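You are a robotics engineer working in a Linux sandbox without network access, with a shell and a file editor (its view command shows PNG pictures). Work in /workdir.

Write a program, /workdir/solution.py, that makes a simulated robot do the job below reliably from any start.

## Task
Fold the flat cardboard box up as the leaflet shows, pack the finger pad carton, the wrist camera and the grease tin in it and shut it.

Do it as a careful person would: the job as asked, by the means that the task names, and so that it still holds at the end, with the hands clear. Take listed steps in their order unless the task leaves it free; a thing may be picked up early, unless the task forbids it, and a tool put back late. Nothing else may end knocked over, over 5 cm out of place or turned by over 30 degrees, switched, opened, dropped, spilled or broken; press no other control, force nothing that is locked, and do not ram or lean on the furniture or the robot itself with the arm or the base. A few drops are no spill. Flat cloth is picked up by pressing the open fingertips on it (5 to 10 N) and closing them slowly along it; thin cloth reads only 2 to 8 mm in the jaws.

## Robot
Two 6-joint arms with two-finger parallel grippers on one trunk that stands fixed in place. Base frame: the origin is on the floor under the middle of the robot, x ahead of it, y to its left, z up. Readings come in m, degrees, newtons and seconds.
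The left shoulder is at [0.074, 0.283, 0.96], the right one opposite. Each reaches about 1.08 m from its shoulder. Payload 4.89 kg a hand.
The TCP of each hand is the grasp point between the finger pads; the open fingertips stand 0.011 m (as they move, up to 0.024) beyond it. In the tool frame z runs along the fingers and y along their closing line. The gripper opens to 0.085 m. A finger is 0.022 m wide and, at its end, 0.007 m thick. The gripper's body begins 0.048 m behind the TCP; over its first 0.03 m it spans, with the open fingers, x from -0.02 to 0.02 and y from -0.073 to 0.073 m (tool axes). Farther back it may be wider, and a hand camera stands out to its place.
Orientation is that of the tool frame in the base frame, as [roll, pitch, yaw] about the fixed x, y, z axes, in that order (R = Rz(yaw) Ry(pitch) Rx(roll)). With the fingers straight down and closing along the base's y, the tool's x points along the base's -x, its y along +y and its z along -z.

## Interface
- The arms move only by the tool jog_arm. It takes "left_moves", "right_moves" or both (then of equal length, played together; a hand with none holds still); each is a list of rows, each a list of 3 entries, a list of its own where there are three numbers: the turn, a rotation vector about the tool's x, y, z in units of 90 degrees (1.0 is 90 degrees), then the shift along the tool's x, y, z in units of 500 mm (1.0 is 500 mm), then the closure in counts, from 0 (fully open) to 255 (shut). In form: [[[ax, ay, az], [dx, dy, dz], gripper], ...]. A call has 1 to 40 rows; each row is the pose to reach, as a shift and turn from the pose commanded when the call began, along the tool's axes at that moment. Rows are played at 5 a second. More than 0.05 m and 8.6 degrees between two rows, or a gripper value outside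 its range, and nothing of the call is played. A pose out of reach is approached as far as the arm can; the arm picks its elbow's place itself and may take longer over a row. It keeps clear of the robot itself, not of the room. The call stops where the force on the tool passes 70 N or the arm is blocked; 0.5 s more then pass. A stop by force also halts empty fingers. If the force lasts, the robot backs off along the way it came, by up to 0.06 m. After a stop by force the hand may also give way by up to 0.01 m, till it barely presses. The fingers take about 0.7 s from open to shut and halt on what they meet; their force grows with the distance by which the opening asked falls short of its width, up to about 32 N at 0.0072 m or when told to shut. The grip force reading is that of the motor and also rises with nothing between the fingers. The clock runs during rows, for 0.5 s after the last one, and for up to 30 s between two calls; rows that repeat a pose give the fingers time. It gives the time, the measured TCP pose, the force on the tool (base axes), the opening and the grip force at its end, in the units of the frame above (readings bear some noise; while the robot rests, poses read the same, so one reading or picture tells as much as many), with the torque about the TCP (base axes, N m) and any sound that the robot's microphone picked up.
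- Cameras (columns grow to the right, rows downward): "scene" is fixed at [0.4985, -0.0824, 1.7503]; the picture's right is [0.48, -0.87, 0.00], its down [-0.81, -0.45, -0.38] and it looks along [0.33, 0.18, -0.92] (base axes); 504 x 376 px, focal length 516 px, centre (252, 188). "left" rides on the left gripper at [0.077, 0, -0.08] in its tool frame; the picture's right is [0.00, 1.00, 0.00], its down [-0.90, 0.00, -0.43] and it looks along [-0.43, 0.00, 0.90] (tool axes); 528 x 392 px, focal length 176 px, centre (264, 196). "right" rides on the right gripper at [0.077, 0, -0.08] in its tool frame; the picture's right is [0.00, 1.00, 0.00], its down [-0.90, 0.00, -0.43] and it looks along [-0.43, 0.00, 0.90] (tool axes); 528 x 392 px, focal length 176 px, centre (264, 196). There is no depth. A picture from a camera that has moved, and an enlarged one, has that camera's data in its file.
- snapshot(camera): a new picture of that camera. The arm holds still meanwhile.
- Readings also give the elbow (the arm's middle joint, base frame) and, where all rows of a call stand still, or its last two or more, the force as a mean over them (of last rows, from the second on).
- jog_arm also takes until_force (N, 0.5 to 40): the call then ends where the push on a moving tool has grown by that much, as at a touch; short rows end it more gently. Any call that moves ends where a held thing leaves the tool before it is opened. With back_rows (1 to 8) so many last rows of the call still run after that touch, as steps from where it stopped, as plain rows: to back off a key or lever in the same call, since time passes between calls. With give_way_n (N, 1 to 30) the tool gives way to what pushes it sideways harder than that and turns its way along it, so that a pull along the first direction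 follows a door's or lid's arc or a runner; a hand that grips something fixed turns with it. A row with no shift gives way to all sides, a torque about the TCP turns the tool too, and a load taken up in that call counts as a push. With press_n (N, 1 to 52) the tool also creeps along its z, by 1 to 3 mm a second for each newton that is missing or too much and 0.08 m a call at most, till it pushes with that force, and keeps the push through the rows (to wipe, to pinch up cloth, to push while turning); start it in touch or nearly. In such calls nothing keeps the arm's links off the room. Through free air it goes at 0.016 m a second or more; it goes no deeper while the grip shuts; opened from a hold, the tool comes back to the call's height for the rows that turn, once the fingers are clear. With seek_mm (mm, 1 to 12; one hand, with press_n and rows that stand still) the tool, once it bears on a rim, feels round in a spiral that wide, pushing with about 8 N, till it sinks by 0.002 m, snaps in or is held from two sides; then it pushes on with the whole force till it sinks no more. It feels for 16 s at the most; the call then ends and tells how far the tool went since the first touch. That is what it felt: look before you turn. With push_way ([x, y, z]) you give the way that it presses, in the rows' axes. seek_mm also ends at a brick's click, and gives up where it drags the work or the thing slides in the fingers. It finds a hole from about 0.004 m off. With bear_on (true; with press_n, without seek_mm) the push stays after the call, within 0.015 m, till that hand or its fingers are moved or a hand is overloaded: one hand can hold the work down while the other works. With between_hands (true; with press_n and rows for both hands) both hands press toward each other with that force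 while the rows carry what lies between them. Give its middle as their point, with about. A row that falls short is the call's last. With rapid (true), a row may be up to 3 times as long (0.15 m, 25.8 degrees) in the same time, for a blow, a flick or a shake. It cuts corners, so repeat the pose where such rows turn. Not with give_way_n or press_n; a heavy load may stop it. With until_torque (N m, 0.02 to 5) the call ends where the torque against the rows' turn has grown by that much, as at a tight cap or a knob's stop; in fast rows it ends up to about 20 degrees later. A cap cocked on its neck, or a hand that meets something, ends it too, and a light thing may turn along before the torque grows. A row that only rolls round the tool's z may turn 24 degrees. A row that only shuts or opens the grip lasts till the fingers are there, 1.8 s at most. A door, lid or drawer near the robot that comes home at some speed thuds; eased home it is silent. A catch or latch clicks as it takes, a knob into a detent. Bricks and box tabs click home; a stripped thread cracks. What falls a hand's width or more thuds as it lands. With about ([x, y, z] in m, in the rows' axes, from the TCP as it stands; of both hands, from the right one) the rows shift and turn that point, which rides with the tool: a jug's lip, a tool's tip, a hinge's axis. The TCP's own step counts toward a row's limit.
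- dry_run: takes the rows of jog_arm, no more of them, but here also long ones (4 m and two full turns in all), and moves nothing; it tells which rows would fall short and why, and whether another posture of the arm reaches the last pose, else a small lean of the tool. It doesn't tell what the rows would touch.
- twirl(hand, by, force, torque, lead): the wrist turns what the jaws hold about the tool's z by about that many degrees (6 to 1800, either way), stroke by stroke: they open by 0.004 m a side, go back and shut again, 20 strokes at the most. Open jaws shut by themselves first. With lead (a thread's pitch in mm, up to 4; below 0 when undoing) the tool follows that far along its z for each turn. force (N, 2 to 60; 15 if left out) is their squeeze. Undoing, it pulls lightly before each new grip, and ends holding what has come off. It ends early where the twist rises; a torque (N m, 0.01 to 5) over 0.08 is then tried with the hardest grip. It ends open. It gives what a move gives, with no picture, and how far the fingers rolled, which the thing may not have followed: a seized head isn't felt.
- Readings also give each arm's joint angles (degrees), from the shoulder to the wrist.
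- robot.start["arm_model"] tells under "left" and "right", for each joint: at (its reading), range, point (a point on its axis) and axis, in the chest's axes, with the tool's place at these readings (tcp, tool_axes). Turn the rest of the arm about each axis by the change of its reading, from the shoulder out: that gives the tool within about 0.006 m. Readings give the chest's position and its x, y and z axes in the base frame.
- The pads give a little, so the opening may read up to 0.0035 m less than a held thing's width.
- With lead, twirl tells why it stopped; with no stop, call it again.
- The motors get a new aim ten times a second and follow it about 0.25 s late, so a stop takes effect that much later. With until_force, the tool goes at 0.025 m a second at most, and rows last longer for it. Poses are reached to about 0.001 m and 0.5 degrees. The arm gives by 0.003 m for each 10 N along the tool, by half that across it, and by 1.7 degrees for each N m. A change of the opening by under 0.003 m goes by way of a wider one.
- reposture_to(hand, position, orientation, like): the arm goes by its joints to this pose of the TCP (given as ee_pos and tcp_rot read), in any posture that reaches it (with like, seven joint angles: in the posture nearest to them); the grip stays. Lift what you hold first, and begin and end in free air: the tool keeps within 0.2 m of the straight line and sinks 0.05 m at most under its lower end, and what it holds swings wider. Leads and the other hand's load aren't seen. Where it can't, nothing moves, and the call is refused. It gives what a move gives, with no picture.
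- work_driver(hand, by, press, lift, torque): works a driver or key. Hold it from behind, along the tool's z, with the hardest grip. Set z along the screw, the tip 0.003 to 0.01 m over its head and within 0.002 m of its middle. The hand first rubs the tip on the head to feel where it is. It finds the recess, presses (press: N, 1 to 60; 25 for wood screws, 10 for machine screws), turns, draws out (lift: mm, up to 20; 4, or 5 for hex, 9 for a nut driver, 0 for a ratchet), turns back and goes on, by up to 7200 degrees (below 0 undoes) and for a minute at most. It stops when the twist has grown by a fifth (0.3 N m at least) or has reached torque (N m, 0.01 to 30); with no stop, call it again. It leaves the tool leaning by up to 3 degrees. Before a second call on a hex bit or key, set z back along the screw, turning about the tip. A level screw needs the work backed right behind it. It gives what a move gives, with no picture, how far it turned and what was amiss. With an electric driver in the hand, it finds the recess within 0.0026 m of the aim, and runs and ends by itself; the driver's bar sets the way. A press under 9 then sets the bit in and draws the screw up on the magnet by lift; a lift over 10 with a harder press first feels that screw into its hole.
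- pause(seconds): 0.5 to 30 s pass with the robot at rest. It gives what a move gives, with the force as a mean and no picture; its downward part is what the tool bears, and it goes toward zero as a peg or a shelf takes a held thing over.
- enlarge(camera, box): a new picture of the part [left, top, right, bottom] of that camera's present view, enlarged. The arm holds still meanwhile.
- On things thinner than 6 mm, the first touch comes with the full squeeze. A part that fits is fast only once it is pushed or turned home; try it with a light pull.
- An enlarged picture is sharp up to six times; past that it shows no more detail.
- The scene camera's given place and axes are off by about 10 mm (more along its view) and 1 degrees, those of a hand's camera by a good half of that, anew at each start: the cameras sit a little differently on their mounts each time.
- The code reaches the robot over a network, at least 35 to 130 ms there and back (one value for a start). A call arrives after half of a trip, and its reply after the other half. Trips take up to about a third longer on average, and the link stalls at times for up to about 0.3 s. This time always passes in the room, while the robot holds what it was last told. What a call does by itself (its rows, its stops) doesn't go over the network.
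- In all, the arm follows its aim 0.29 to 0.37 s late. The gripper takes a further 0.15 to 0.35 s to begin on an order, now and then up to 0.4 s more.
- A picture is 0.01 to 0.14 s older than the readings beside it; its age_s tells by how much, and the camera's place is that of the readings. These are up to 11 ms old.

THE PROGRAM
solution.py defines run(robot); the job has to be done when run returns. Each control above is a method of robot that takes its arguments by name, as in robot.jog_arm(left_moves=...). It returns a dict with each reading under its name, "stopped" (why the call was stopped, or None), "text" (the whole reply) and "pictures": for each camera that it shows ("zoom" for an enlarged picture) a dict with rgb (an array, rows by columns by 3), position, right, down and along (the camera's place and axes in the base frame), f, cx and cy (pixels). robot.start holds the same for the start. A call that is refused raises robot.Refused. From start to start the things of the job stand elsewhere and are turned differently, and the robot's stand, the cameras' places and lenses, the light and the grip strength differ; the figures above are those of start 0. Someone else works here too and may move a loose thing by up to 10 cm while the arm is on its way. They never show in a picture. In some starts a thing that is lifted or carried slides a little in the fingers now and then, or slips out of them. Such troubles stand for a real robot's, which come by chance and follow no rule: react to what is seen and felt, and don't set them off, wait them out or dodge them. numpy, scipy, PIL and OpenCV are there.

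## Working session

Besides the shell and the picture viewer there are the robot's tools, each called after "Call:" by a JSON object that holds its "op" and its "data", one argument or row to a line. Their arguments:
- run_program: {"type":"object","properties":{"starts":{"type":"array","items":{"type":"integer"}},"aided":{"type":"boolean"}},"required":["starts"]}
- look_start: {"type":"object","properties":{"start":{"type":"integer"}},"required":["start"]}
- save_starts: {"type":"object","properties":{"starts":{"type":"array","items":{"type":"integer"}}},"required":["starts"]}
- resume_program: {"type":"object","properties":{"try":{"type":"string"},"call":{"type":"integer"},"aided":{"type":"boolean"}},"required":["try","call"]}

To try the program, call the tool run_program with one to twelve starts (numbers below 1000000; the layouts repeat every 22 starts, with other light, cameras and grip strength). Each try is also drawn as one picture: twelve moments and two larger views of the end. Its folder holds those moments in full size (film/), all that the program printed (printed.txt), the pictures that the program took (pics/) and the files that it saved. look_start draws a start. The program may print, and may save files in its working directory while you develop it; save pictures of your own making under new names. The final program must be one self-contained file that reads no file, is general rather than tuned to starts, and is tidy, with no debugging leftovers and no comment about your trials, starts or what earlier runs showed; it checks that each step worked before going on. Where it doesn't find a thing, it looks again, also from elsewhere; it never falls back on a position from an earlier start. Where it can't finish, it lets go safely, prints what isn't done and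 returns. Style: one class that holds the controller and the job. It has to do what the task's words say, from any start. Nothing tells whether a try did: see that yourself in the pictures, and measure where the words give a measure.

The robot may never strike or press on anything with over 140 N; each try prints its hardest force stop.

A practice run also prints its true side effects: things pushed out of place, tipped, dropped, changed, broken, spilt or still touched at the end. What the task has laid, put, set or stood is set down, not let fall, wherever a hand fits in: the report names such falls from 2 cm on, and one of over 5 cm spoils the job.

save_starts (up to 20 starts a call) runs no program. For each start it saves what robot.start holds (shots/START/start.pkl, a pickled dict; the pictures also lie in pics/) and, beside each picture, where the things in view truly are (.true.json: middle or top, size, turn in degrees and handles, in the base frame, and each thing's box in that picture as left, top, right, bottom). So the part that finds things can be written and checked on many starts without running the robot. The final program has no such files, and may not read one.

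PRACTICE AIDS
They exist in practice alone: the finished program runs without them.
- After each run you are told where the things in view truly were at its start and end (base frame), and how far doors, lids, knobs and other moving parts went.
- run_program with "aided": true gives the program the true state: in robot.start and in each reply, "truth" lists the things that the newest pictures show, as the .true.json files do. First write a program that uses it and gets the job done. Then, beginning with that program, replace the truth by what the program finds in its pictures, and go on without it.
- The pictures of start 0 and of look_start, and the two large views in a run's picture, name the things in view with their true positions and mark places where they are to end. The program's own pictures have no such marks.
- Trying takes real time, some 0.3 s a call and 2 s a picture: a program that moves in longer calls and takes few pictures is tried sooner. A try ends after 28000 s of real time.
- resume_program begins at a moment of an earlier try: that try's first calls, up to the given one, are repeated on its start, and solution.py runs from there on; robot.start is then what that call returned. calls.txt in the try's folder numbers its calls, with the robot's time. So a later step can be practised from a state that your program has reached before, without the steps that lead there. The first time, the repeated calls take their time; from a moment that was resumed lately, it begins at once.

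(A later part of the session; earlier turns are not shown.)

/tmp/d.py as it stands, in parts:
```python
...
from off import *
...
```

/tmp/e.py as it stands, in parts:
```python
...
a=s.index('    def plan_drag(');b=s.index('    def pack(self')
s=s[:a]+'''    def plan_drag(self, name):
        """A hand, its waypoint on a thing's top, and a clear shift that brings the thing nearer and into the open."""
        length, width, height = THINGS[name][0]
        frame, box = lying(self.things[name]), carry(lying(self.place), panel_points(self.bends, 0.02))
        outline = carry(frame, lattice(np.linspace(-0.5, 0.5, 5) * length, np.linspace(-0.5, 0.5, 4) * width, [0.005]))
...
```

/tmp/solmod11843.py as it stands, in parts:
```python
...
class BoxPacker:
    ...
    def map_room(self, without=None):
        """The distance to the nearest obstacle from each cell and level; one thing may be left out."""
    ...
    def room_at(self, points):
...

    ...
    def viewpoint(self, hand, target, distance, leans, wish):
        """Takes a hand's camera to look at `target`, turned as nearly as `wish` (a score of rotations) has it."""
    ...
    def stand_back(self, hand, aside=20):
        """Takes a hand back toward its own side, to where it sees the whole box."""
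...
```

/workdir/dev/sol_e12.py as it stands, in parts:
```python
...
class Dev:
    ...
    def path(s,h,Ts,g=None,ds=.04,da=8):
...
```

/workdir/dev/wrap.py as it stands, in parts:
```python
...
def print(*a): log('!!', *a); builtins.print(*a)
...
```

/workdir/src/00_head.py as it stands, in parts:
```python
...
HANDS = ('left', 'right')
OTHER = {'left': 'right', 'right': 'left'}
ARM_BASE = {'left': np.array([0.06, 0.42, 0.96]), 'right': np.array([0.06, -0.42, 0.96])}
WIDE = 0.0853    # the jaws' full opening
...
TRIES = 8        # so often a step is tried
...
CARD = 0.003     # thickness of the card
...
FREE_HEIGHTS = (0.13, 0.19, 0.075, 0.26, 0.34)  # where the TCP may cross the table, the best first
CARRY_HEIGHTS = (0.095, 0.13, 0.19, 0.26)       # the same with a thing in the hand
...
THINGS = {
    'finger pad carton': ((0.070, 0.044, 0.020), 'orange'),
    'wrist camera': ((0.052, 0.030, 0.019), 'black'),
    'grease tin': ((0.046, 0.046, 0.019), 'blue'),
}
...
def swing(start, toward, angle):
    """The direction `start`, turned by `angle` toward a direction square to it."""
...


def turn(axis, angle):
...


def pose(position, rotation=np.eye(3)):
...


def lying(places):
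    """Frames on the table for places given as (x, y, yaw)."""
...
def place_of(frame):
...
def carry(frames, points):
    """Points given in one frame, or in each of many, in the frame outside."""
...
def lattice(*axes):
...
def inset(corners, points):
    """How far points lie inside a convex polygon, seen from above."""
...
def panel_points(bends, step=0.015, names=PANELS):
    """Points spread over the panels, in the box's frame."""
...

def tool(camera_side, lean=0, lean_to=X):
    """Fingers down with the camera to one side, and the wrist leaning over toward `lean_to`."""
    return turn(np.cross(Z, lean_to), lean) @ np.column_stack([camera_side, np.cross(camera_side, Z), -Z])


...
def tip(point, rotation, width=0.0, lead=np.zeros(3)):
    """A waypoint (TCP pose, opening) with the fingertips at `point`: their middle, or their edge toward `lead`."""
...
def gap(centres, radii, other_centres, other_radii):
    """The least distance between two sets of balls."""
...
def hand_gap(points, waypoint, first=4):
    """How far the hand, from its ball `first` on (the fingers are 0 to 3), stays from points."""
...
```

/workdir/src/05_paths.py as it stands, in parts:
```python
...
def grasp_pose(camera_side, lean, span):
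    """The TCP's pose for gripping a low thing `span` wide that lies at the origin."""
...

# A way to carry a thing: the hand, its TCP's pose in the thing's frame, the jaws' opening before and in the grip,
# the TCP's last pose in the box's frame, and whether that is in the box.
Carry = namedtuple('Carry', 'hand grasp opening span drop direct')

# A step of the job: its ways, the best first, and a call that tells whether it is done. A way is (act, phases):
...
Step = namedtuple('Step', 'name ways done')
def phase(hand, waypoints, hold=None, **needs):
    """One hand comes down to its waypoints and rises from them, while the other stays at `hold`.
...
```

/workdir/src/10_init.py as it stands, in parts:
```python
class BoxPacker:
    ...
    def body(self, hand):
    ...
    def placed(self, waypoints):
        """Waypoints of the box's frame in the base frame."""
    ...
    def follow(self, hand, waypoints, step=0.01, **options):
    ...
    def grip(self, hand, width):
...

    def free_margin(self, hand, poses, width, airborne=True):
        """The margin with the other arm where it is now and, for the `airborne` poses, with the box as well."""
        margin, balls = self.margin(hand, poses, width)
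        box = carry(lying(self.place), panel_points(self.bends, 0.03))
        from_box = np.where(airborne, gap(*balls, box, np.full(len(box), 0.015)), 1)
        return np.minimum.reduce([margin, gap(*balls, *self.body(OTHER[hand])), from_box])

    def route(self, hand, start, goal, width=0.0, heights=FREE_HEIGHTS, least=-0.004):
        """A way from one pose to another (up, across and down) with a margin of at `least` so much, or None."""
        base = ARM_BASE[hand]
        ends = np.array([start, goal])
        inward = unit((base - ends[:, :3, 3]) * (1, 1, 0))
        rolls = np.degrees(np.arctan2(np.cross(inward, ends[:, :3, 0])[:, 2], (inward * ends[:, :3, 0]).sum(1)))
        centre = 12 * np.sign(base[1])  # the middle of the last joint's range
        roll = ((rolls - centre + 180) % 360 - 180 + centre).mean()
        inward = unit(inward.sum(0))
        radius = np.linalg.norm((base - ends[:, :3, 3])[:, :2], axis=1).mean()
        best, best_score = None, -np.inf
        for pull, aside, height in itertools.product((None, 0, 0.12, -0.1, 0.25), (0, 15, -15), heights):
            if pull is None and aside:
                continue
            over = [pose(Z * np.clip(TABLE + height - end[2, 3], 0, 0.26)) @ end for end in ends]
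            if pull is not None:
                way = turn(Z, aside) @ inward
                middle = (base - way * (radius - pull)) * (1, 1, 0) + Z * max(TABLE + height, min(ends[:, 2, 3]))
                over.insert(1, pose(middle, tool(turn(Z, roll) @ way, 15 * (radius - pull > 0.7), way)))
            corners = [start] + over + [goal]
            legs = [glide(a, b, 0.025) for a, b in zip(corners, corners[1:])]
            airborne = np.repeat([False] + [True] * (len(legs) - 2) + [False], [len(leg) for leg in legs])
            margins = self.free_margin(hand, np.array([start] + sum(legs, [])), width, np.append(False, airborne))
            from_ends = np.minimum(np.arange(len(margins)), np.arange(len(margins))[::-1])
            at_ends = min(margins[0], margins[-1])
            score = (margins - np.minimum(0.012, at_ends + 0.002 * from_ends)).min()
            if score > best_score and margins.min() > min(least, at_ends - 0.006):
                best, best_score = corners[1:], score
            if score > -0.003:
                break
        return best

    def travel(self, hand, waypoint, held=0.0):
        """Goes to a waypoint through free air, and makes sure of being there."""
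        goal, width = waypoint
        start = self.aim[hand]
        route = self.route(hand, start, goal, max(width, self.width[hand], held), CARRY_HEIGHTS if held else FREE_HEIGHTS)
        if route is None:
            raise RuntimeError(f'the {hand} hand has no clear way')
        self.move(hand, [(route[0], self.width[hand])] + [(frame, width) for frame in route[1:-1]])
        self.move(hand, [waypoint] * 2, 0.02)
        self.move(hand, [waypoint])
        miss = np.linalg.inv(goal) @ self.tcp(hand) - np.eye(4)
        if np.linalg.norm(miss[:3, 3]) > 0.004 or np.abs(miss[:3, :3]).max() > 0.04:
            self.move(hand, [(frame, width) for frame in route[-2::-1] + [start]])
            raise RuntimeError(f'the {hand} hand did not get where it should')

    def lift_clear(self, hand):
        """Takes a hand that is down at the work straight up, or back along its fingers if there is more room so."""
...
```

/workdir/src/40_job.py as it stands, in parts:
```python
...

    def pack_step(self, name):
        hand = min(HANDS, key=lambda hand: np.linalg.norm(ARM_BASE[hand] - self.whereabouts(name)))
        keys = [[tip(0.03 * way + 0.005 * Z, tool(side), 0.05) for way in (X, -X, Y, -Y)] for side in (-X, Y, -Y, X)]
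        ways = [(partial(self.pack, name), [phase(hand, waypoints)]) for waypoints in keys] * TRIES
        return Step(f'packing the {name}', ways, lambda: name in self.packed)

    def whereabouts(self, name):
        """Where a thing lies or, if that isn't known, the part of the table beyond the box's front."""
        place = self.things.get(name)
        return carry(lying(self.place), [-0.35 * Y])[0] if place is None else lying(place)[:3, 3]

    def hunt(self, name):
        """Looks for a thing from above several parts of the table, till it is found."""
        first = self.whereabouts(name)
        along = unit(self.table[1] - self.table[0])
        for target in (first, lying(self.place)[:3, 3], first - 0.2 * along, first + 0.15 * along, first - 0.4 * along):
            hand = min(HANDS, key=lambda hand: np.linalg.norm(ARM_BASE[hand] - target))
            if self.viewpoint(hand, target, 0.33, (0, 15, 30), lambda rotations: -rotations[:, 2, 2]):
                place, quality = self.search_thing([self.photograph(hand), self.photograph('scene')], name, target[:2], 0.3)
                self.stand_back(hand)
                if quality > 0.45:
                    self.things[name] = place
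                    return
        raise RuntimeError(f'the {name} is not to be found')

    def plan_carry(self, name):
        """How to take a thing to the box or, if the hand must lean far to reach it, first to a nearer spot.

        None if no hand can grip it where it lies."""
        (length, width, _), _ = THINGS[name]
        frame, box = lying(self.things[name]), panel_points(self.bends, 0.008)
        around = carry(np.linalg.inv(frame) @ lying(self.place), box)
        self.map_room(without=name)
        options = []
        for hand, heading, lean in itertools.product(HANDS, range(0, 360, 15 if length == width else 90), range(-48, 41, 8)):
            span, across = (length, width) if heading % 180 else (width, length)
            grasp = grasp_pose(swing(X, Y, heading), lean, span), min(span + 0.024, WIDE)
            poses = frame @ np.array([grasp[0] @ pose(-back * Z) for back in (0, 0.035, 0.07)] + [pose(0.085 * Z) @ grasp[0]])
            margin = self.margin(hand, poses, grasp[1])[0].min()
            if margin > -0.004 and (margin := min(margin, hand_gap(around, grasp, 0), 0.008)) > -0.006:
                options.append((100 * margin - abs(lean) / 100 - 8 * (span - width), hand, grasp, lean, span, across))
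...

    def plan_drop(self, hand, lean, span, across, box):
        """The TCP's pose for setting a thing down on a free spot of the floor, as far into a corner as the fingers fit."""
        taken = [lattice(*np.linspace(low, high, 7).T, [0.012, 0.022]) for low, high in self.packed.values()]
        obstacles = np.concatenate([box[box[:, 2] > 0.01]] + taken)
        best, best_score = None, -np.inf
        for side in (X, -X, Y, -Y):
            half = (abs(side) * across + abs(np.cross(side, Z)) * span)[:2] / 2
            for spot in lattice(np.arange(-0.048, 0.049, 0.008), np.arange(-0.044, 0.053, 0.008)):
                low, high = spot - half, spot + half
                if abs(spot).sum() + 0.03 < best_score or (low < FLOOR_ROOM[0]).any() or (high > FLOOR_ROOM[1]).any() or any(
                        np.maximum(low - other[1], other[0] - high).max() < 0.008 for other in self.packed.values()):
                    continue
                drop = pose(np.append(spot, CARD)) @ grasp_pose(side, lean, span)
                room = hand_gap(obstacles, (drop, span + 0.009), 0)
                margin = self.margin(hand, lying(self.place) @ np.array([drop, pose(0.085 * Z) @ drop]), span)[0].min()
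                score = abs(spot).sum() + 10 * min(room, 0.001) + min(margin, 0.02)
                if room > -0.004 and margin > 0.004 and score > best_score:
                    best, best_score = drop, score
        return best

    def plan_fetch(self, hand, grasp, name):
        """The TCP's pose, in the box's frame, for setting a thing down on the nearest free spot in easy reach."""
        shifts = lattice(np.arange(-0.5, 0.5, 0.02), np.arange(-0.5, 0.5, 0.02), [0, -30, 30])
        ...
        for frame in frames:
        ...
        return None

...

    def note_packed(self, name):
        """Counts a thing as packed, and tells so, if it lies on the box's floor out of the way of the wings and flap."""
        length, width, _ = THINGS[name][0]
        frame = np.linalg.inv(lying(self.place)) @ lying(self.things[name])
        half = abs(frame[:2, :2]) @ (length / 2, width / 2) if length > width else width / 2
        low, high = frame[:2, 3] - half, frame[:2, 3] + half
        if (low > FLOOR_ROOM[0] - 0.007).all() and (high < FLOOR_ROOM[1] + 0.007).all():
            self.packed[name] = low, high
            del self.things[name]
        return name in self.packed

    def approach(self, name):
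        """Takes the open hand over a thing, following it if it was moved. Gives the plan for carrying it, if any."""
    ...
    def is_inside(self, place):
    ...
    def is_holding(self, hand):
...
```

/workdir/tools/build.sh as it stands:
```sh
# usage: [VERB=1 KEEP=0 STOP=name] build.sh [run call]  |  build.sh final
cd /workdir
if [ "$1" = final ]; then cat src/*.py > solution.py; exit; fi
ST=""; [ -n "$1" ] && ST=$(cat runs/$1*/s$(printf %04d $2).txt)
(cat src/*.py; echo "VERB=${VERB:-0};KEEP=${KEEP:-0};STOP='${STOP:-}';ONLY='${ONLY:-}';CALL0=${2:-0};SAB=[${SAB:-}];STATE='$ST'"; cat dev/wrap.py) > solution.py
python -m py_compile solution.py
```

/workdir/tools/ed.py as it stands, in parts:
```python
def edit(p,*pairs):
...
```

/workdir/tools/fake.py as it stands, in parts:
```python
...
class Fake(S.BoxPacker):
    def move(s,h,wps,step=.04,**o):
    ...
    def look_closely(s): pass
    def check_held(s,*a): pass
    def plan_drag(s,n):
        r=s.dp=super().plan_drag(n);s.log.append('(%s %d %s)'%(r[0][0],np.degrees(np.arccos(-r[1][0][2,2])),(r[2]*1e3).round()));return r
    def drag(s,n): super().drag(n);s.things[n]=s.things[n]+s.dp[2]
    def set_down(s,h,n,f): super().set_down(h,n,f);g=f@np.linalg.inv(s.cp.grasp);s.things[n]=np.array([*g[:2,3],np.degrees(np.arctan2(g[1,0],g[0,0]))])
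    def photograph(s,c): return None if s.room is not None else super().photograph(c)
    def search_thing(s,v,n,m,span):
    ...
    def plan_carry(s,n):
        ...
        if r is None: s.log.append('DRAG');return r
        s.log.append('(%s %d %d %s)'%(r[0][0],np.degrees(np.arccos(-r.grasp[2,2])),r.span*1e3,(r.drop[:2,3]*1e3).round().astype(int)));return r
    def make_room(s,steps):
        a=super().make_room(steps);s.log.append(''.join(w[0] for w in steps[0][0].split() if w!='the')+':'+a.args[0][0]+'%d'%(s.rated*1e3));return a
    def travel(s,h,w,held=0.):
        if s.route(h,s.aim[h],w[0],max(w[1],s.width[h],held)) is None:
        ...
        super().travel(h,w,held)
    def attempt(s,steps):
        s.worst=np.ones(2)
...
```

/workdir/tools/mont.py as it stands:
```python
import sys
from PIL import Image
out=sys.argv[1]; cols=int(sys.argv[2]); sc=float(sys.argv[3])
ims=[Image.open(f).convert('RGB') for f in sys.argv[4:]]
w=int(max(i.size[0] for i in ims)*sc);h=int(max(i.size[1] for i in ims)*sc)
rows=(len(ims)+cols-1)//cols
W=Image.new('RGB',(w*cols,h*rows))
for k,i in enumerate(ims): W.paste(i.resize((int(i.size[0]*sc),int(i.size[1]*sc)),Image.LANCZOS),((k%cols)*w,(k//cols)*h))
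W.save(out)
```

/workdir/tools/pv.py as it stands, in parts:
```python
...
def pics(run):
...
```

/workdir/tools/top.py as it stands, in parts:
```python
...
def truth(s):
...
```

```bash
cd /workdir && ls runs | tail -32 | tr '\n' ' '; for r in runs/037_start46 runs/037_start48 runs/039_start70; do echo; echo $r; grep -E "packing|see|carry|drag" $r/log.txt | cut -c1-120 | head -16; done; python - <<'E'
import sys;sys.path.insert(0,'tools')
from off import *
for n in range(22):
    t=truth(n);o=[]
    for k in('finger pad carton','wrist camera','grease tin'):
        c=np.array(t[k]['centre'][:2]);d=min(np.linalg.norm(c-(.06,s*.42)) for s in(1,-1));o.append('%.2f,%.2f:%.2f'%(*c,d))
    print(n,*o)
E
```

```text
031_start17 032_start0 032_start13 032_start4 033_start15 033_start18 033_start20 033_start21 033_start3 033_start7 034_start20 035_start25 035_start40 035_start42 035_start43 037_start40 037_start46 037_start47 037_start48 037_start52 037_start64 038_start47 039_start43 039_start44 039_start45 039_start47 039_start49 039_start50 039_start62 039_start64 039_start68 039_start70 
runs/037_start46
packing the finger pad carton #26 t=76
  carry right lean 0 span 44 [-48.  36.] None
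  see f 0.85 [ 2.3 -0.8] [1.3 1.8]
  see f 1.00 [ 4.5 -1.5] [ 1.8 -0.8]
packing the wrist camera #49 t=143
  drag
  see w -0.26 [59.3 44.2] [ -5.7 -29.4]
!! packing the wrist camera: the wrist camera is not where it was
packing the wrist camera #58 t=160
  drag
!! packing the wrist camera: no hand can get at the wrist camera
packing the wrist camera #61 t=160
  drag
!! packing the wrist camera: no hand can get at the wrist camera
packing the wrist camera #64 t=160
  drag

runs/037_start48
packing the finger pad carton #26 t=76
  drag
  see f 0.20 [ 59.3 -40.5] [-26.1   3.2]
!! packing the finger pad carton: the finger pad carton is not where it was
packing the finger pad carton #35 t=118
  drag
!! packing the finger pad carton: no hand can get at the finger pad carton
packing the finger pad carton #38 t=118
  drag
!! packing the finger pad carton: no hand can get at the finger pad carton
packing the finger pad carton #58 t=171
  drag
!! packing the finger pad carton: no hand can get at the finger pad carton
packing the finger pad carton #61 t=171
  drag
!! packing the finger pad carton: no hand can get at the finger pad carton

runs/039_start70
packing the finger pad carton #400 t=909
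  drag
  see f -0.13 [ 18.  -26.3] [ 16.9 -24.8]
!! packing the finger pad carton: the finger pad carton is not where it was
packing the finger pad carton #409 t=935
  see f 0.93 [164.3 162. ] [-1.  -0.7]
  drag
  see f 0.69 [ 0.  -1.5] [-1.  -2.2]
  see f 0.97 [-81.  84.] [ 0.2 -1.3]
packing the finger pad carton #426 t=978
  carry left lean 0 span 44 [-40.  36.] [  -0.6   -0.6 -180.2]
  see f 0.95 [1.5 0. ] [ 0.9 -0.6]
  see f 0.92 [ 0.8 -2.2] [ 1.5 -0. ]
packing the wrist camera #449 t=1023
  carry right lean 0 span 30 [48. 44.] [   0.4    0.7 -179.5]
  see w 1.00 [ 2.2 -2.3] [ 2.7 -1.5]
0 1.01,0.10:1.00 1.05,-0.23:1.01 0.87,-0.10:0.87
1 0.98,-0.11:0.97 0.96,-0.25:0.92 0.89,-0.21:0.86
2 0.86,-0.31:0.80 1.08,-0.18:1.05 0.92,-0.24:0.88
3 0.98,-0.08:0.98 0.90,-0.27:0.86 1.08,-0.15:1.06
4 1.03,-0.06:1.04 0.80,-0.18:0.78 0.89,-0.10:0.89
5 0.67,-0.06:0.71 0.83,0.01:0.88 0.90,-0.04:0.93
6 0.82,-0.25:0.78 0.87,-0.35:0.81 0.93,-0.22:0.90
7 0.82,-0.10:0.83 0.73,-0.07:0.75 0.93,0.05:0.94
8 0.86,-0.12:0.86 0.80,-0.28:0.75 1.03,-0.14:1.00
9 0.89,-0.15:0.87 0.83,-0.29:0.78 0.74,-0.18:0.72
10 0.86,-0.05:0.89 0.81,-0.28:0.76 0.99,-0.06:1.00
11 0.93,0.01:0.96 0.74,-0.08:0.77 0.80,-0.00:0.85
12 0.98,-0.15:0.96 0.77,-0.25:0.73 0.94,-0.07:0.95
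13 0.57,-0.71:0.59 0.57,-0.59:0.54 0.45,-0.60:0.43
14 0.91,0.07:0.91 1.02,0.11:1.01 0.98,0.21:0.94
15 0.82,-0.17:0.80 0.79,0.14:0.78 0.74,-0.20:0.72
16 0.90,-0.17:0.88 0.82,-0.27:0.78 0.69,-0.21:0.67
17 0.87,-0.12:0.86 0.84,-0.23:0.81 0.92,0.02:0.95
18 0.89,0.10:0.89 0.87,-0.07:0.89 1.05,0.11:1.04
19 0.61,-0.71:0.63 0.46,-0.59:0.44 0.62,-0.61:0.59
20 0.88,-0.15:0.86 0.81,-0.08:0.83 1.03,0.14:1.01
21 0.74,-0.11:0.75 0.94,0.07:0.95 0.88,0.01:0.91
```

```bash
cd /workdir && python - <<'E'
import sys;sys.path.insert(0,'tools')
from pv import *
P=pics('039_start70')
q=[v for k,v in P.items() if 397<k<426];print(q)
os.system('cd runs/039_start70/pics; python /workdir/tools/mont.py /tmp/a.png 3 0.8 '+' '.join(v+'.png' for v in [q[0],q[3],q[4],q[7],q[9],q[10]]))
E
```

```text
['436_scene', '437_left', '438_right', '442_right', '445_scene', '446_left', '447_right', '449_right', '450_scene', '455_right', '459_right', '462_scene', '463_left']
```

View /tmp/a.png

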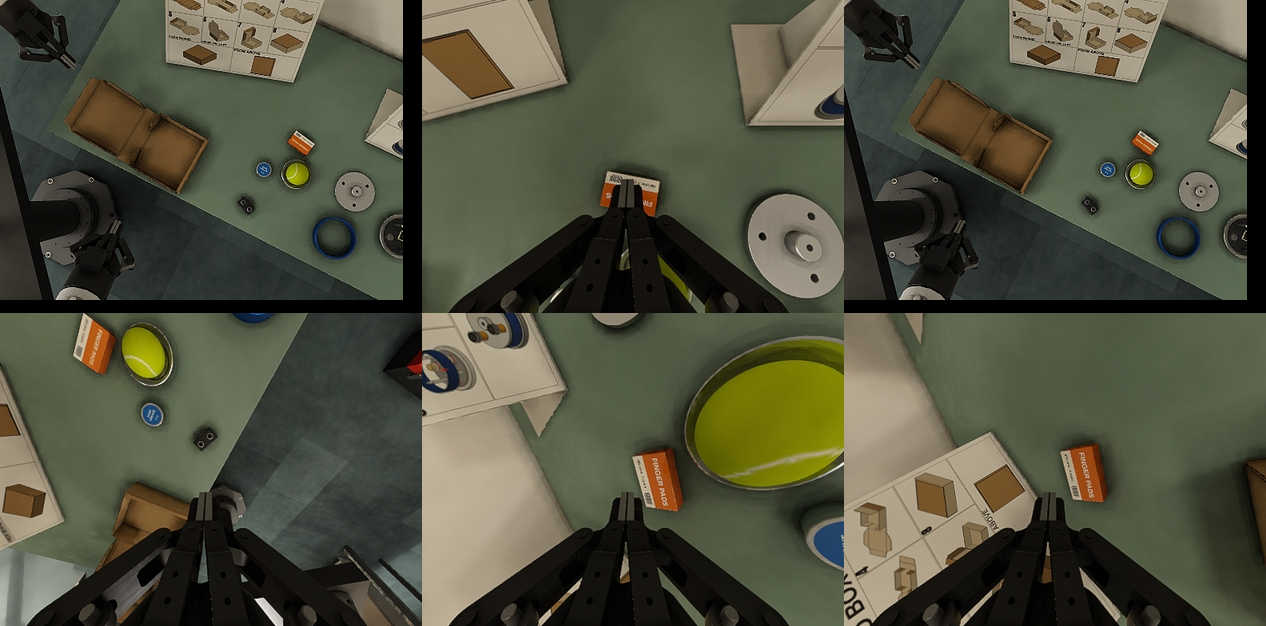

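```bash
cd /workdir && cp -r src /tmp/src_039 && python - <<'E'
import sys;sys.path.insert(0,'tools')
from ed import edit
edit('src/05_paths.py',
('''# A way to carry a thing: the hand, its TCP's pose in the thing's frame, the jaws' opening before and in the grip,
# the TCP's last pose in the box's frame, and whether that is in the box.
Carry = namedtuple('Carry', 'hand grasp opening span drop direct')
''','''def thing_points(name):
    """Points spread over the top and bottom of a thing, in its own frame."""
    length, width, height = THINGS[name][0]
    return lattice(np.linspace(-0.5, 0.5, 5) * length, np.linspace(-0.5, 0.5, 4) * width, [0, height])


# What a hand holds: the jaws' opening, and the thing's points in the hand's frame.
Load = namedtuple('Load', 'span points')

# A way to carry a thing: the hand, its TCP's pose in the thing's frame, the jaws' opening before the grip,
# the load, the TCP's last pose in the box's frame, and whether that is in the box.
Carry = namedtuple('Carry', 'hand grasp opening load drop direct')
'''))
edit('src/10_init.py',
('''    def free_margin(self, hand, poses, width, airborne=True):
        """The margin with the other arm where it is now and, for the `airborne` poses, with the box as well."""
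        margin, balls = self.margin(hand, poses, width)
        box = carry(lying(self.place), panel_points(self.bends, 0.03))
        from_box = np.where(airborne, gap(*balls, box, np.full(len(box), 0.015)), 1)
        return np.minimum.reduce([margin, gap(*balls, *self.body(OTHER[hand])), from_box])

    def route(self, hand, start, goal, width=0.0, heights=FREE_HEIGHTS, least=-0.004):
''','''    def free_margin(self, hand, poses, width, airborne=True, load=None):
        """The margin with the other arm where it is now and, for the `airborne` poses, with the box as well.

        An airborne load must also clear everything, and stay over the table in case it slips."""
        margin, balls = self.margin(hand, poses, width)
        points = carry(lying(self.place), panel_points(self.bends, 0.03))
        box = points, np.full(len(points), 0.015)
        aloft = gap(*balls, *box)
        if load:
            points = carry(poses, load.points)
            aloft = np.minimum.reduce([aloft, gap(points, np.full(len(load.points), 0.005), *box),
                                       self.room_at(points).min(-1) - 0.005, inset(self.table, poses[:, :3, 3])])
        return np.minimum.reduce([margin, gap(*balls, *self.body(OTHER[hand])), np.where(airborne, aloft, 1)])

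    def route(self, hand, start, goal, width=0.0, load=None, least=-0.004):
'''),
('''        best, best_score = None, -np.inf
        for pull,''','''        width, heights = (load.span, CARRY_HEIGHTS) if load else (width, FREE_HEIGHTS)
        best, best_score = None, -np.inf
        for pull,'''),
('''width, np.append(False, airborne))''','''width, np.append(False, airborne), load)'''),
('''    def travel(self, hand, waypoint, held=0.0):
        """Goes to a waypoint through free air, and makes sure of being there."""
        goal, width = waypoint
        start = self.aim[hand]
        route = self.route(hand, start, goal, max(width, self.width[hand], held), CARRY_HEIGHTS if held else FREE_HEIGHTS)
        if route is None:
''','''    def park(self, hand):
        """Takes an empty hand out of the other's way, to its own side."""
        goal = pose(ARM_BASE[hand] + (0.4, 0, 0.14), tool(-X))
        away = np.linalg.norm((goal - self.aim[hand])[:3, 3]) > 0.01
        if away and (route := self.route(hand, self.aim[hand], goal, self.width[hand], least=0.004)):
            self.move(hand, [(frame, self.width[hand]) for frame in route])

    def travel(self, hand, waypoint, load=None):
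        """Goes to a waypoint through free air, and makes sure of being there. An idle hand makes way if need be."""
        goal, width = waypoint
        start = self.aim[hand]
        find_route = partial(self.route, hand, start, goal, max(width, self.width[hand]), load)
        if (route := find_route()) is None and OTHER[hand] not in self.astray:
            self.park(OTHER[hand])
            route = find_route()
        if route is None:
'''))
s=open('src/40_job.py').read()
a=s.index('    def pack_step(self, name):');b=s.index('    def plan_drop(')
s=s[:a]+'''    def pack_step(self, name):
        place = self.things[name]
        hand = nearer_hand(self.table.mean(0) if place is None else lying(place)[:3, 3])
        keys = [[tip(0.03 * way + 0.005 * Z, tool(side), 0.05) for way in (X, -X, Y, -Y)] for side in (-X, Y, -Y, X)]
        ways = [(partial(self.pack, name), [phase(hand, waypoints)]) for waypoints in keys] * TRIES
        return Step(f'packing the {name}', ways, lambda: name in self.packed)

    def hunt(self, name):
        """Looks for a thing from above the box and from all along the table, till it is found."""
        strip = np.linspace(self.table[[0, 3]].mean(0), self.table[[1, 2]].mean(0), 7)[1:-1]
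        box, front = carry(lying(self.place), [0 * Y, -0.3 * Y])
        for target in sorted([box, *strip], key=lambda target: np.linalg.norm(target - front)):
            hand = nearer_hand(target)
            self.park(OTHER[hand])
            if self.viewpoint(hand, target, 0.33, (0, 15, 30), lambda rotations: -rotations[:, 2, 2]):
                views = [self.photograph(hand), self.photograph('scene')]
                place, quality = self.search_thing(views, name, target[:2], 0.33)
                if quality > 0.45:
                    self.things[name] = place
                    return
        raise RuntimeError(f'the {name} is not to be found')

    def grasps(self, name, box):
        """The grasps (hand, waypoint, lean, the thing's size along and across the jaws) that have room, the best first.

        After failures their order is shuffled more and more, so that the same grasp is not tried forever."""
        length, width, _ = THINGS[name][0]
        frame = lying(self.things[name])
        around = carry(np.linalg.inv(frame) @ lying(self.place), box)
        failures = self.tries[f'packing the {name}'] - 1
        chance, options = np.random.default_rng(failures), []
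        headings = range(0, 360, 15 if length == width else 90)
        for hand, heading, lean in itertools.product(HANDS, headings, range(-48, 41, 8)):
            span, across = (length, width) if heading % 180 else (width, length)
            grasp, opening = grasp_pose(swing(X, Y, heading), lean, span), min(span + 0.024, WIDE)
            poses = frame @ np.array([grasp @ pose(-back * Z) for back in (0, 0.035, 0.07)] + [pose(0.085 * Z) @ grasp])
            margin = self.margin(hand, poses, opening)[0].min()
            if margin > -0.004 and (margin := min(margin, hand_gap(around, (grasp, opening), 0), 0.008)) > -0.006:
                cost = abs(lean) / 100 + 8 * (span - width) - 100 * margin + 0.02 * (hand != nearer_hand(frame[:3, 3]))
                options.append((cost + chance.normal(0, 0.02 * failures), hand, (grasp, opening), lean, span, across))
        return [option[1:] for option in sorted(options, key=lambda option: option[0])]

    def plan_carry(self, name):
        """How to take a thing to the box or, if the hand must lean far to reach it, first to a nearer spot.

        None if no hand can grip it where it lies."""
        self.map_room(without=name)
        box = panel_points(self.bends, 0.008)
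        options = self.grasps(name, box)
        upright = [option for option in options if abs(option[2]) <= 24]
        for direct, choice in ((True, upright[:8]), (False, options[:8])):
            for hand, waypoint, lean, span, across in choice:
                grasp, opening = waypoint
                drop = self.plan_drop(hand, lean, span, across, box) if direct else self.plan_fetch(hand, waypoint, name)
                if drop is not None:
                    load = Load(span, carry(np.linalg.inv(grasp), thing_points(name)))
                    start, goal = pose(0.02 * Z) @ lying(self.things[name]) @ grasp, lying(self.place) @ pose(0.08 * Z) @ drop
                    if self.route(hand, start, goal, load=load):
                        return Carry(hand, grasp, opening, load, drop, direct)
        return None

'''+s[b:]
a=s.index('    def plan_fetch(');b=s.index('    def note_packed(')
s=s[:a]+'''    def plan_fetch(self, hand, waypoint, name):
        """The TCP's pose, in the box's frame, for setting a thing down on the nearest free spot in easy reach."""
        grasp, opening = waypoint
        shifts = lattice(np.arange(-0.5, 0.5, 0.02), np.arange(-0.5, 0.5, 0.02), [0, -30, 30])
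        frames = lying(self.things[name] + shifts[np.argsort(np.linalg.norm(shifts * (1, 1, 0.001), axis=1))][1:])
        spots, box = frames[:, :3, 3], carry(lying(self.place), panel_points(self.bends, 0.03))
        near = np.linalg.norm((spots - ARM_BASE[hand])[:, :2], axis=1) < 0.84
        free = (self.room_at(spots) > 0.07) & (np.linalg.norm(spots[:, None] - box, axis=-1).min(1) > 0.08)
        for drop in frames[near & free & (inset(self.table, spots) > 0.06)] @ grasp:
            if self.free_margin(hand, np.array([drop, pose(0.085 * Z) @ drop]), opening).min() > 0.004:
                return np.linalg.inv(lying(self.place)) @ drop
        return None

    def drag_shifts(self, name):
        """The shifts along which a thing can be drawn, first those that bring it nearer and into the open."""
        frame, box = lying(self.things[name]), carry(lying(self.place), panel_points(self.bends, 0.02))
        outline = carry(frame, thing_points(name)[::2])
        lengths = 0.03, 0.05, 0.07, 0.1, 0.14, 0.18, 0.24
        shifts = np.array([swing(X, Y, angle) * length for angle in range(0, 360, 15) for length in lengths])
        swept = outline + shifts[:, None, None] * np.linspace(0.1, 1, 12)[:, None, None]
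        clear = self.room_at(swept).min((1, 2)) >= min(0.004, self.room_at(outline).min())
        off_box = np.linalg.norm(swept[:, -1, :, None] - box, axis=-1).min((1, 2)) > 0.03
        shifts = shifts[clear & off_box & (inset(self.table, swept).min((1, 2)) > 0.005)]
        goals = frame[:3, 3] + shifts
        reach = np.min([np.linalg.norm(goals - base, axis=1) for base in ARM_BASE.values()], axis=0)
        costs = np.maximum(reach, 0.9) - np.minimum(self.room_at(goals), 0.08) + 0.05 * np.linalg.norm(shifts, axis=1)
        return shifts[np.argsort(costs)]

    def plan_drag(self, name):
        """A hand, its TCP's pose with the shut fingertips on a thing's top, and the shift along which to draw it."""
        length, width, height = THINGS[name][0]
        shifts, spots = self.drag_shifts(name)[:40], [height * Z]
        if length > width:
            spots += list(lattice((-1, 1), (-1, 0, 1), [1]) * (length / 2 - 0.014, width / 2 - 0.014, height))
        ways = [swing(X, Y, angle) for angle in range(0, 360, 15)]
        for spot in carry(lying(self.things[name]), spots):
            poses = np.array([tip(spot, tool(turn(Z, angle) @ way, lean, way), lead=way * lean)[0]
                              for lean in range(0, 61, 6) for way in ways for angle in (90, -90, 180, 0)])
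            room = {hand: np.minimum(*[self.free_margin(hand, pose(rise * Z) @ poses, 0.0) for rise in (0, 0.04)])
                    for hand in HANDS}
            for shift, hand in itertools.product(shifts, HANDS):
                if len(free := poses[room[hand] > -0.002]):
                    margins = np.min([self.free_margin(hand, pose(t * shift) @ free, 0.0)
                                      for t in np.linspace(0, 1, 5)], axis=0)
                    if margins.max() > -0.002:
                        return hand, free[np.argmax(np.minimum(margins, 0.008))], shift
        raise RuntimeError(f'no hand can get at the {name}')

    def drag(self, name):
        """Draws a thing that cannot be gripped where it lies to a better spot, with the fingertips on its top."""
        hand, frame, shift = self.plan_drag(name)
        above, planned = pose(0.04 * Z) @ frame, self.things[name]
        self.park(OTHER[hand])
        self.travel(hand, (above, 0.0))
        if abs(above[2, 1]) < 0.3 and self.margin(hand, above, WIDE)[0] > -0.002:
            self.grip(hand, WIDE)  # lets the camera see between the fingers
        self.spot_thing(hand, name)
        self.grip(hand, 0.0)
        moved = (self.things[name] - planned) * (1, 1, 0)
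        if np.linalg.norm(moved) > 0.008:
            return
        if not self.move(hand, [(pose(moved - 0.012 * Z) @ frame, 0.0)], 0.003, until_force=2):
            self.things[name] = None
            raise RuntimeError(f'the fingers did not find the {name}')
        start = self.aim[hand]
        rows = [(start, 0.0)] * 4 + [(pose(t * shift) @ start, 0.0) for t in (0.01, 0.03, 0.06, 0.1, 1)]
        self.move(hand, rows, 0.008, press_n=5, push_way=(-start[2, :3]).tolist())
        self.move(hand, [(pose(0.06 * Z) @ self.aim[hand], 0.0)], 0.01)
        self.things[name] = planned + 0.7 * shift
        self.spot_thing(hand, name)

    def spot_thing(self, hand, name):
        """Notes where a hand's camera sees a thing near its noted place, and tells whether it does."""
        place, quality = self.search_thing([self.photograph(hand)], name, self.things[name][:2], 0.13)
        if quality > 0.4:
            self.things[name] = place
        return quality > 0.4

    def pack(self, name):
        """Picks a thing up and sets it down where planned or, if that fails on the way, back where it lay."""
        if (plan := self.approach(name)) is None:
            if not self.note_packed(name):
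                self.drag(name)
            return
        hand, place = plan.hand, self.things[name]
        frame = lying(place) @ pose(Z * CARD * self.is_inside(place)) @ plan.grasp
        self.move(hand, [(frame @ pose(-0.04 * Z), plan.opening)], 0.01)
        if self.move(hand, [(frame, plan.opening)], 0.005, until_force=6):
            raise RuntimeError(f'the fingers came down on the {name}')
        self.grip(hand, 0.0)
        self.check_held(hand, name, plan.opening)
        self.move(hand, [(pose(0.02 * Z) @ frame, 0.0)], 0.008)
        self.check_held(hand, name, plan.opening)
        self.things[name] = None
        try:
            self.travel(hand, *self.placed([(pose(0.08 * Z) @ plan.drop, 0.0)]), plan.load)
            self.check_held(hand, name, plan.opening)
            if plan.direct:
                self.look_closely()
            if self.follow(hand, [(pose(0.012 * Z) @ plan.drop, 0.0)], 0.01, until_force=5):
                raise RuntimeError(f'the {name} met something on its way down')
        except RuntimeError:
            if self.is_holding(hand):
                self.lift_clear(hand)
                self.travel(hand, (pose(0.02 * Z) @ frame, 0.0), plan.load)
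                self.set_down(hand, name, frame)
                self.things[name] = place
            raise
        frame = lying(self.place) @ plan.drop
        self.set_down(hand, name, frame)
        place, quality = self.search_thing([self.photograph(hand)], name, frame[:2, 3], 0.03)
        self.things[name] = place if quality > 0.25 else place_of(frame @ np.linalg.inv(plan.grasp))
        self.note_packed(name)

'''+s[b:]
open('src/40_job.py','w').write(s)
edit('src/40_job.py',
('''        length, width, _ = THINGS[name][0]
        for _ in range(4):
            if (plan := self.plan_carry(name)) is None:
                return None
            hand, planned = plan.hand, self.things[name]
            self.stand_back(OTHER[hand])
            self.travel(hand, (lying(planned) @ plan.grasp @ pose(-0.07 * Z), plan.opening))
            place = self.spot_thing(hand, name, planned[:2])
            place[2]''','''        for hand in self.astray + list(HANDS):
            self.park(hand)
        length, width, _ = THINGS[name][0]
        for _ in range(4):
            if (plan := self.plan_carry(name)) is None:
                return None
            hand, planned = plan.hand, self.things[name]
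            self.park(OTHER[hand])
            self.travel(hand, (lying(planned) @ plan.grasp @ pose(-0.07 * Z), plan.opening))
            if not self.spot_thing(hand, name):
                self.things[name] = None
                raise RuntimeError(f'the {name} is not where it was')
            place = self.things[name]
            place[2]'''))
edit('src/00_head.py',('''def tool(camera_side''','''def nearer_hand(point):
    return min(HANDS, key=lambda hand: np.linalg.norm(ARM_BASE[hand] - point))


def tool(camera_side'''))
edit('tools/fake.py',('r.span*1e3','r.load.span*1e3'),('-r[1][0][2,2]','-r[1][2,2]'),
('def drag(s,n): super().drag(n);s.things[n]=s.things[n]+s.dp[2]','def drag(s,n): super().drag(n);s.things[n]=s.things[n]+.3*s.dp[2]'))
s=open('tools/fake.py').read();a=s.index('    def travel(');b=s.index('    def attempt(');open('tools/fake.py','w').write(s[:a]+s[b:])
edit('dev/wrap.py',('r.span*1e3','r.load.span*1e3'))
E
grep -n "def load" -A8 tools/off.py; (python tools/fake.py 0 1 2 3 4 5 6 7 8 9 10 > /tmp/o1 2>&1 &) ; timeout 570 python tools/fake.py 11 12 13 14 15 16 17 18 19 20 21 > /tmp/o2 2>&1; sh tools/fs.sh
```

```text
4:def load(parts=None):
5-    src=''.join(open(f).read() for f in sorted(glob.glob('/workdir/src/*.py')) if parts is None or f.split('/')[-1][:2] in parts)
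6-    open('/tmp/solmod%d.py'%os.getpid(),'w').write(src);sys.path.insert(0,'/tmp');return __import__('solmod%d'%os.getpid())
7-class Still:
8-    def __init__(s,n): s.start=pickle.load(open(f'/workdir/shots/{n}/start.pkl','rb'))
9-    def snapshot(s,camera): return s.start
10-def true_place(T):
11-    T={k.replace('flat cardboard box','').strip() or 'box':v for k,v in T.items()}
12-    P={'left side':(-.0915,0),'right side':(.0915,0),'back wall':(0,.0865),'front wall':(0,-.0865)}
0 fns [slide ln [-8 0 0]] .. .. pfpc (l 23 44 [-40 43]) pwc DRAG (r 29 [-140. 0. 0.]) pwc (r 0 30 [48 44]) pgt (r 0 46 [48 -28]) sl 350 49s
1 fns [slide ln [-12 2 0]] .. .. pfpc (r 15 70 [45 28]) pwc (r 8 52 [-46 36]) pgt (r 0 46 [-40 -36]) sl 340 42s
2 fns [slide rn [-14 -6 -8]] .. .. pfpc (r 0 44 [-40 36]) pwc DRAG (r 42 [-232. 62. 0.]) pwc (r 0 30 [48 44]) pgt (r 0 46 [48 -28]) sl 351 44s
3 fns [slide ln [-10 -2 -8]] .. .. pfpc (r 23 70 [43 28]) pwc (r 0 30 [-48 44]) pgt (r 39 46 [-107 -289]) pgt (r 0 46 [-48 -28]) sl 359 55s
4 fns [slide ln [-6 -2 -16]] .. .. pfpc DRAG (r 42 [-170. 170. 0.]) pfpc (l 0 44 [-40 36]) pwc (r 0 30 [48 44]) pgt (r 0 46 [48 -28]) sl:l16 351 48s
5 fns [slide ln [-6 -2 8]] .. rfw fnw ffw [slide ln [2 0 -16]] ff rl pfpc (r 0 44 [-40 36]) pwc (l 0 30 [48 44]) pgt (r 8 46 [-40 -38]) sl 349 66s
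6 fns [slide ln [-8 -4 -8]] .. .. pfpc (r 0 44 [-40 36]) pwc (r 0 30 [48 44]) pgt (r 8 46 [50 -28]) sl 339 55s
7 fns [slide ln [-10 2 -24]] .. rfw fnw ffw [slide ln [0 2 -24]] ff rl pfpc (r 0 44 [-40 36]) pwc (r 0 30 [48 44]) pgt (l 15 46 [44 -28]) sl 348 56s
8 fns [slide rn [-6 -6 -8]] .. .. pfpc (r 0 44 [-40 36]) pwc (r 0 30 [48 44]) pgt (r 23 46 [55 -28]) sl 338 40s
9 fns [slide ln [-12 0 -16]] .. .. pfpc (r 0 44 [-40 36]) pwc (r 0 30 [48 44]) pgt (r 0 46 [48 -28]) sl 339 56s
11 fns [slide rn [-6 -6 -16]] ffs:l13 fnfe fffe fnbe ffbe sns sfs rfw fnw ffw [slide ln [2 0 -8]] ff rl pfpc (l 15 44 [-40 41]) pwc (r 0 30 [48 44]) pgt (l 0 46 [48 -28]) sl 348 53s
12 fns [slide ln [-12 -2 8]] .. .. pfpc (r 15 44 [-40 31]) pwc (r 0 52 [32 52]) pgt (r 15 46 [52 -28]) sl 338 38s
13 [slide lNone [-2 14 0]] fns .. .. pfpc (r 0 44 [-40 36]) pwc (r 0 30 [48 44]) pgt (r 0 46 [48 -28]) sl 340 48s
14 fns [slide rn [-4 -8 -8]] .. .. pfpc (l 8 44 [-40 38]) pwc (l 23 30 [56 44]) pgt (l 15 46 [44 -28]) sl 337 43s
15 fns [slide ln [0 -4 8]] .. .. pfpc (r 8 44 [-40 34]) pwc (l 0 30 [48 44]) pgt (r 0 46 [48 -28]) sl 338 55s
16 fns [slide ln [-6 -2 0]] .. .. pfpc (r 0 44 [-40 36]) pwc (r 0 30 [48 44]) pgt (r 0 46 [48 -28]) sl 339 55s
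17 fns .. [slide ln [0 0 -8]] .. pfpc (r 0 44 [-40 36]) pwc (r 0 30 [48 44]) pgt (l 15 46 [44 -28]) sl 338 42s
18 fns [slide rn [-8 -6 -16]] .. .. pfpc (l 0 44 [-40 36]) pwc (r 0 30 [-48 -36]) pgt (l 39 46 [177 -156]) pgt (l 0 46 [48 36]) sl 359 48s
19 fns [slide ln [0 8 0]] .. rfw fnw ffw:l16 ff rl pfpc (r 0 44 [-40 36]) pwc (r 0 30 [48 44]) pgt (r 0 46 [48 -28]) sl 339 58s
20 fns ffs [slide ln [-12 0 -32]] fnfe fffe fnbe ffbe sns sfs .. pfpc (r 0 44 [-40 36]) pwc (r 0 30 [48 44]) pgt (l 23 46 [55 -28]) sl 338 50s
21 fns .. [slide ln [2 6 -24]] .. pfpc (r 0 44 [-40 36]) pwc (l 15 30 [53 44]) pgt (l 8 46 [46 -28]) sl 339 52s
```

```bash
cd /workdir && sh tools/build.sh final; awk 'length>120{print FILENAME":"FNR": "length}' src/*.py | wc -l;  awk 'length>120{print FILENAME":"FNR": "$0}' src/*.py; python -m pyflakes solution.py 2>&1 | head; cat /tmp/o1 | tail -1 | cut -c1-50
```

```text
36
src/00_head.py:73:         add(f'{side} side', 'floor', 91.5, sx * X, [(91.5, -83.2), (144.5, -83.2), (144.5, 83.2), (91.5, 83.2)], (sx, 1))
src/00_head.py:84: TRAY = dict.fromkeys(['front wall', 'wall top', 'inner wall', 'near side', 'far side', 'near front ear', 'far front ear'], 90)
src/00_head.py:183:         flat = lattice(np.arange(low[0] + step / 2, high[0], step), np.arange(low[1] + step / 2, high[1], step), [CARD / 2])
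src/00_head.py:244:     arm = [(joint + link * t, 0.043) for t in (-0.028, 0.015, 0.058)] + [(joint - inward * t, 0.043) for t in (0.04, 0.08)]
src/05_paths.py:35:     return [behind(-50, 0.008)] + [behind(angle) for angle in np.r_[np.linspace(-50, 170, 36), np.linspace(170, 72, 10)]]
src/05_paths.py:60:     stretched += [laying(30 + k, 0.0055 * k) for k in range(9)] + [laying(angle, 0.044) for angle in np.linspace(40, 100, 20)]
src/05_paths.py:82:     """The lid hand's three paths: swinging the lid upright (by its angle); spreading, so that one finger brings the lid over while
src/05_paths.py:101:     pushing = [on_lid(a, np.interp(a, [45, 80], [0.08, 0.074]), np.interp(a, [36, 80], [35, 25]), 0.085) for a in np.linspace(80, 36, 24)]
src/05_paths.py:134:     above = [shifted(waypoint, Z * max(FREE_HEIGHTS[0] - waypoint[0][2, 3], 0)) for waypoint in (waypoints[0], waypoints[-1])]
src/10_init.py:64:                 return self.move(hand, played[min(int(row[1]), len(played)) - 1 if row else -1:] + rows, step, **options)
src/20_vision.py:8:         view = {'camera': camera, 'rgb': rgb, 'f': picture['f'], 'centre': np.array([picture['cx'], picture['cy']]) - 0.5,
src/20_vision.py:14:         rays = unit(np.dstack([(pixels - view['centre']) / view['f'], np.ones(pixels.shape[:2])])) @ view['eye'][:3, :3].T
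src/20_vision.py:96:                         share = np.clip((profile[3:-3] - profile[-3:].mean()) / (profile[:3].mean() - profile[-3:].mean()), 0, 1)
src/20_vision.py:97:                         found.append([number, *point, *normal, pixel @ normal + steps[at + 8] + (share.sum() - 4.5) / 2])
src/20_vision.py:123:                 (project(view, carry(frames[found[:, 0].astype(int)], found[:, None, 1:4])[:, 0]) * found[:, 4:6]).sum(1)
src/20_vision.py:232:             weight = sample(view['clear'], levels).min(0) * (view['f'] / np.linalg.norm(spots - view['eye'][:3, 3], axis=-1)) ** 2
src/20_vision.py:242:             return rim(np.array([(-1, -1, 0), (1, -1, 0), (1, 1, 0), (-1, 1, 0)]) * (length / 2 + margin, width / 2 + margin, 0), 0.01)[0]
src/20_vision.py:247:         place, _ = best_place(clues, np.append(middle, 0), (span, span, 90 if length > width else 0), (0.012, 0.012, 30))
src/20_vision.py:264:                 beyond = (abs(carry(np.linalg.inv(lying(place)), GRID)) - np.array(THINGS[name][0]) / 2)[..., :2].max(-1)
src/20_vision.py:297:         rotations = np.array([tool(side, lean, way) for lean in leans for way in ways[:18 if lean else 1] for side in ways])
src/30_plan.py:64:         shifts = lattice(np.arange(-0.3, 0.31, 0.02), np.arange(-0.3, 0.31, 0.02), np.arange(-48, 49, 8) if sides else [0])
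src/30_plan.py:71:             places = places[(clear >= min(0.015, clear_now[0] - 0.005 + 0.02 * t)) & (borne >= min(0, borne_now[0] + 0.02 * t))]
src/30_plan.py:97:         spots = [(name, PANELS[name][2] * 0.0925 + 0.03 * Z, (-Y, Y)) for name in sides] or [(None, CARD * Z, (-X, Y, X, -Y))]
src/40_job.py:64:         self.follow(hand, arc[28:] + [at_edge(edge, 0.013, height=(edge.length - bite) * np.sin(np.radians(angle)))], 0.008)
src/40_job.py:93:             path = [tip(outward * x + 0.035 * (way + Z), tool(camera, 12, way), lead=-outward) for x in (0.128, 0.091, 0.125)]
src/40_job.py:95:                      for hold in self.holds((-0.02 * outward - 0.01 * way)[:2], -unit(outward + way), before) for hand in HANDS]
src/40_job.py:112:             keys = [at_edge(edge, 0.013), shifted(stretched[0], 0.05 * Z), stretched[0], stretched[30], stretched[-7], pinching[-1]]
src/40_job.py:137:         """One hand pinches the rolled wall, ever more tightly, while the other presses on its top till the tabs click."""
src/40_job.py:239:                 drop = self.plan_drop(hand, lean, span, across, box) if direct else self.plan_fetch(hand, waypoint, name)
src/40_job.py:242:                     start, goal = pose(0.02 * Z) @ lying(self.things[name]) @ grasp, lying(self.place) @ pose(0.08 * Z) @ drop
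src/40_job.py:248:         """The TCP's pose for setting a thing down on a free spot of the floor, as far into a corner as the fingers fit."""
src/40_job.py:256:                 if abs(spot).sum() + 0.03 < best_score or (low < FLOOR_ROOM[0]).any() or (high > FLOOR_ROOM[1]).any() or any(
src/40_job.py:382:         """Counts a thing as packed, and tells so, if it lies on the box's floor out of the way of the wings and flap."""
src/40_job.py:440:             keys = [shifted(swinging(28), 0.06 * Y + 0.07 * Z)] + [swinging(angle) for angle in (28, 55, 95)] + bring_over[13::12]
src/40_job.py:445:                       [phase(OTHER[hand], [tuck((0, -0.13, 0.05)), tuck((0, -0.055, 0.06))], back) for back in lower[::15]])
src/40_job.py:491:             steps.append(self.crease_step(f'{side} wing', bends, 0.237 * Y, (-sx * 0.03, 0.225), 176, {f'{side} wing': 90}))
python3.13: No module named pyflakes
10 fns:r17 ffs:l17 fnfe:r18 fffe:r18 fnbe:l18 ffbe
```

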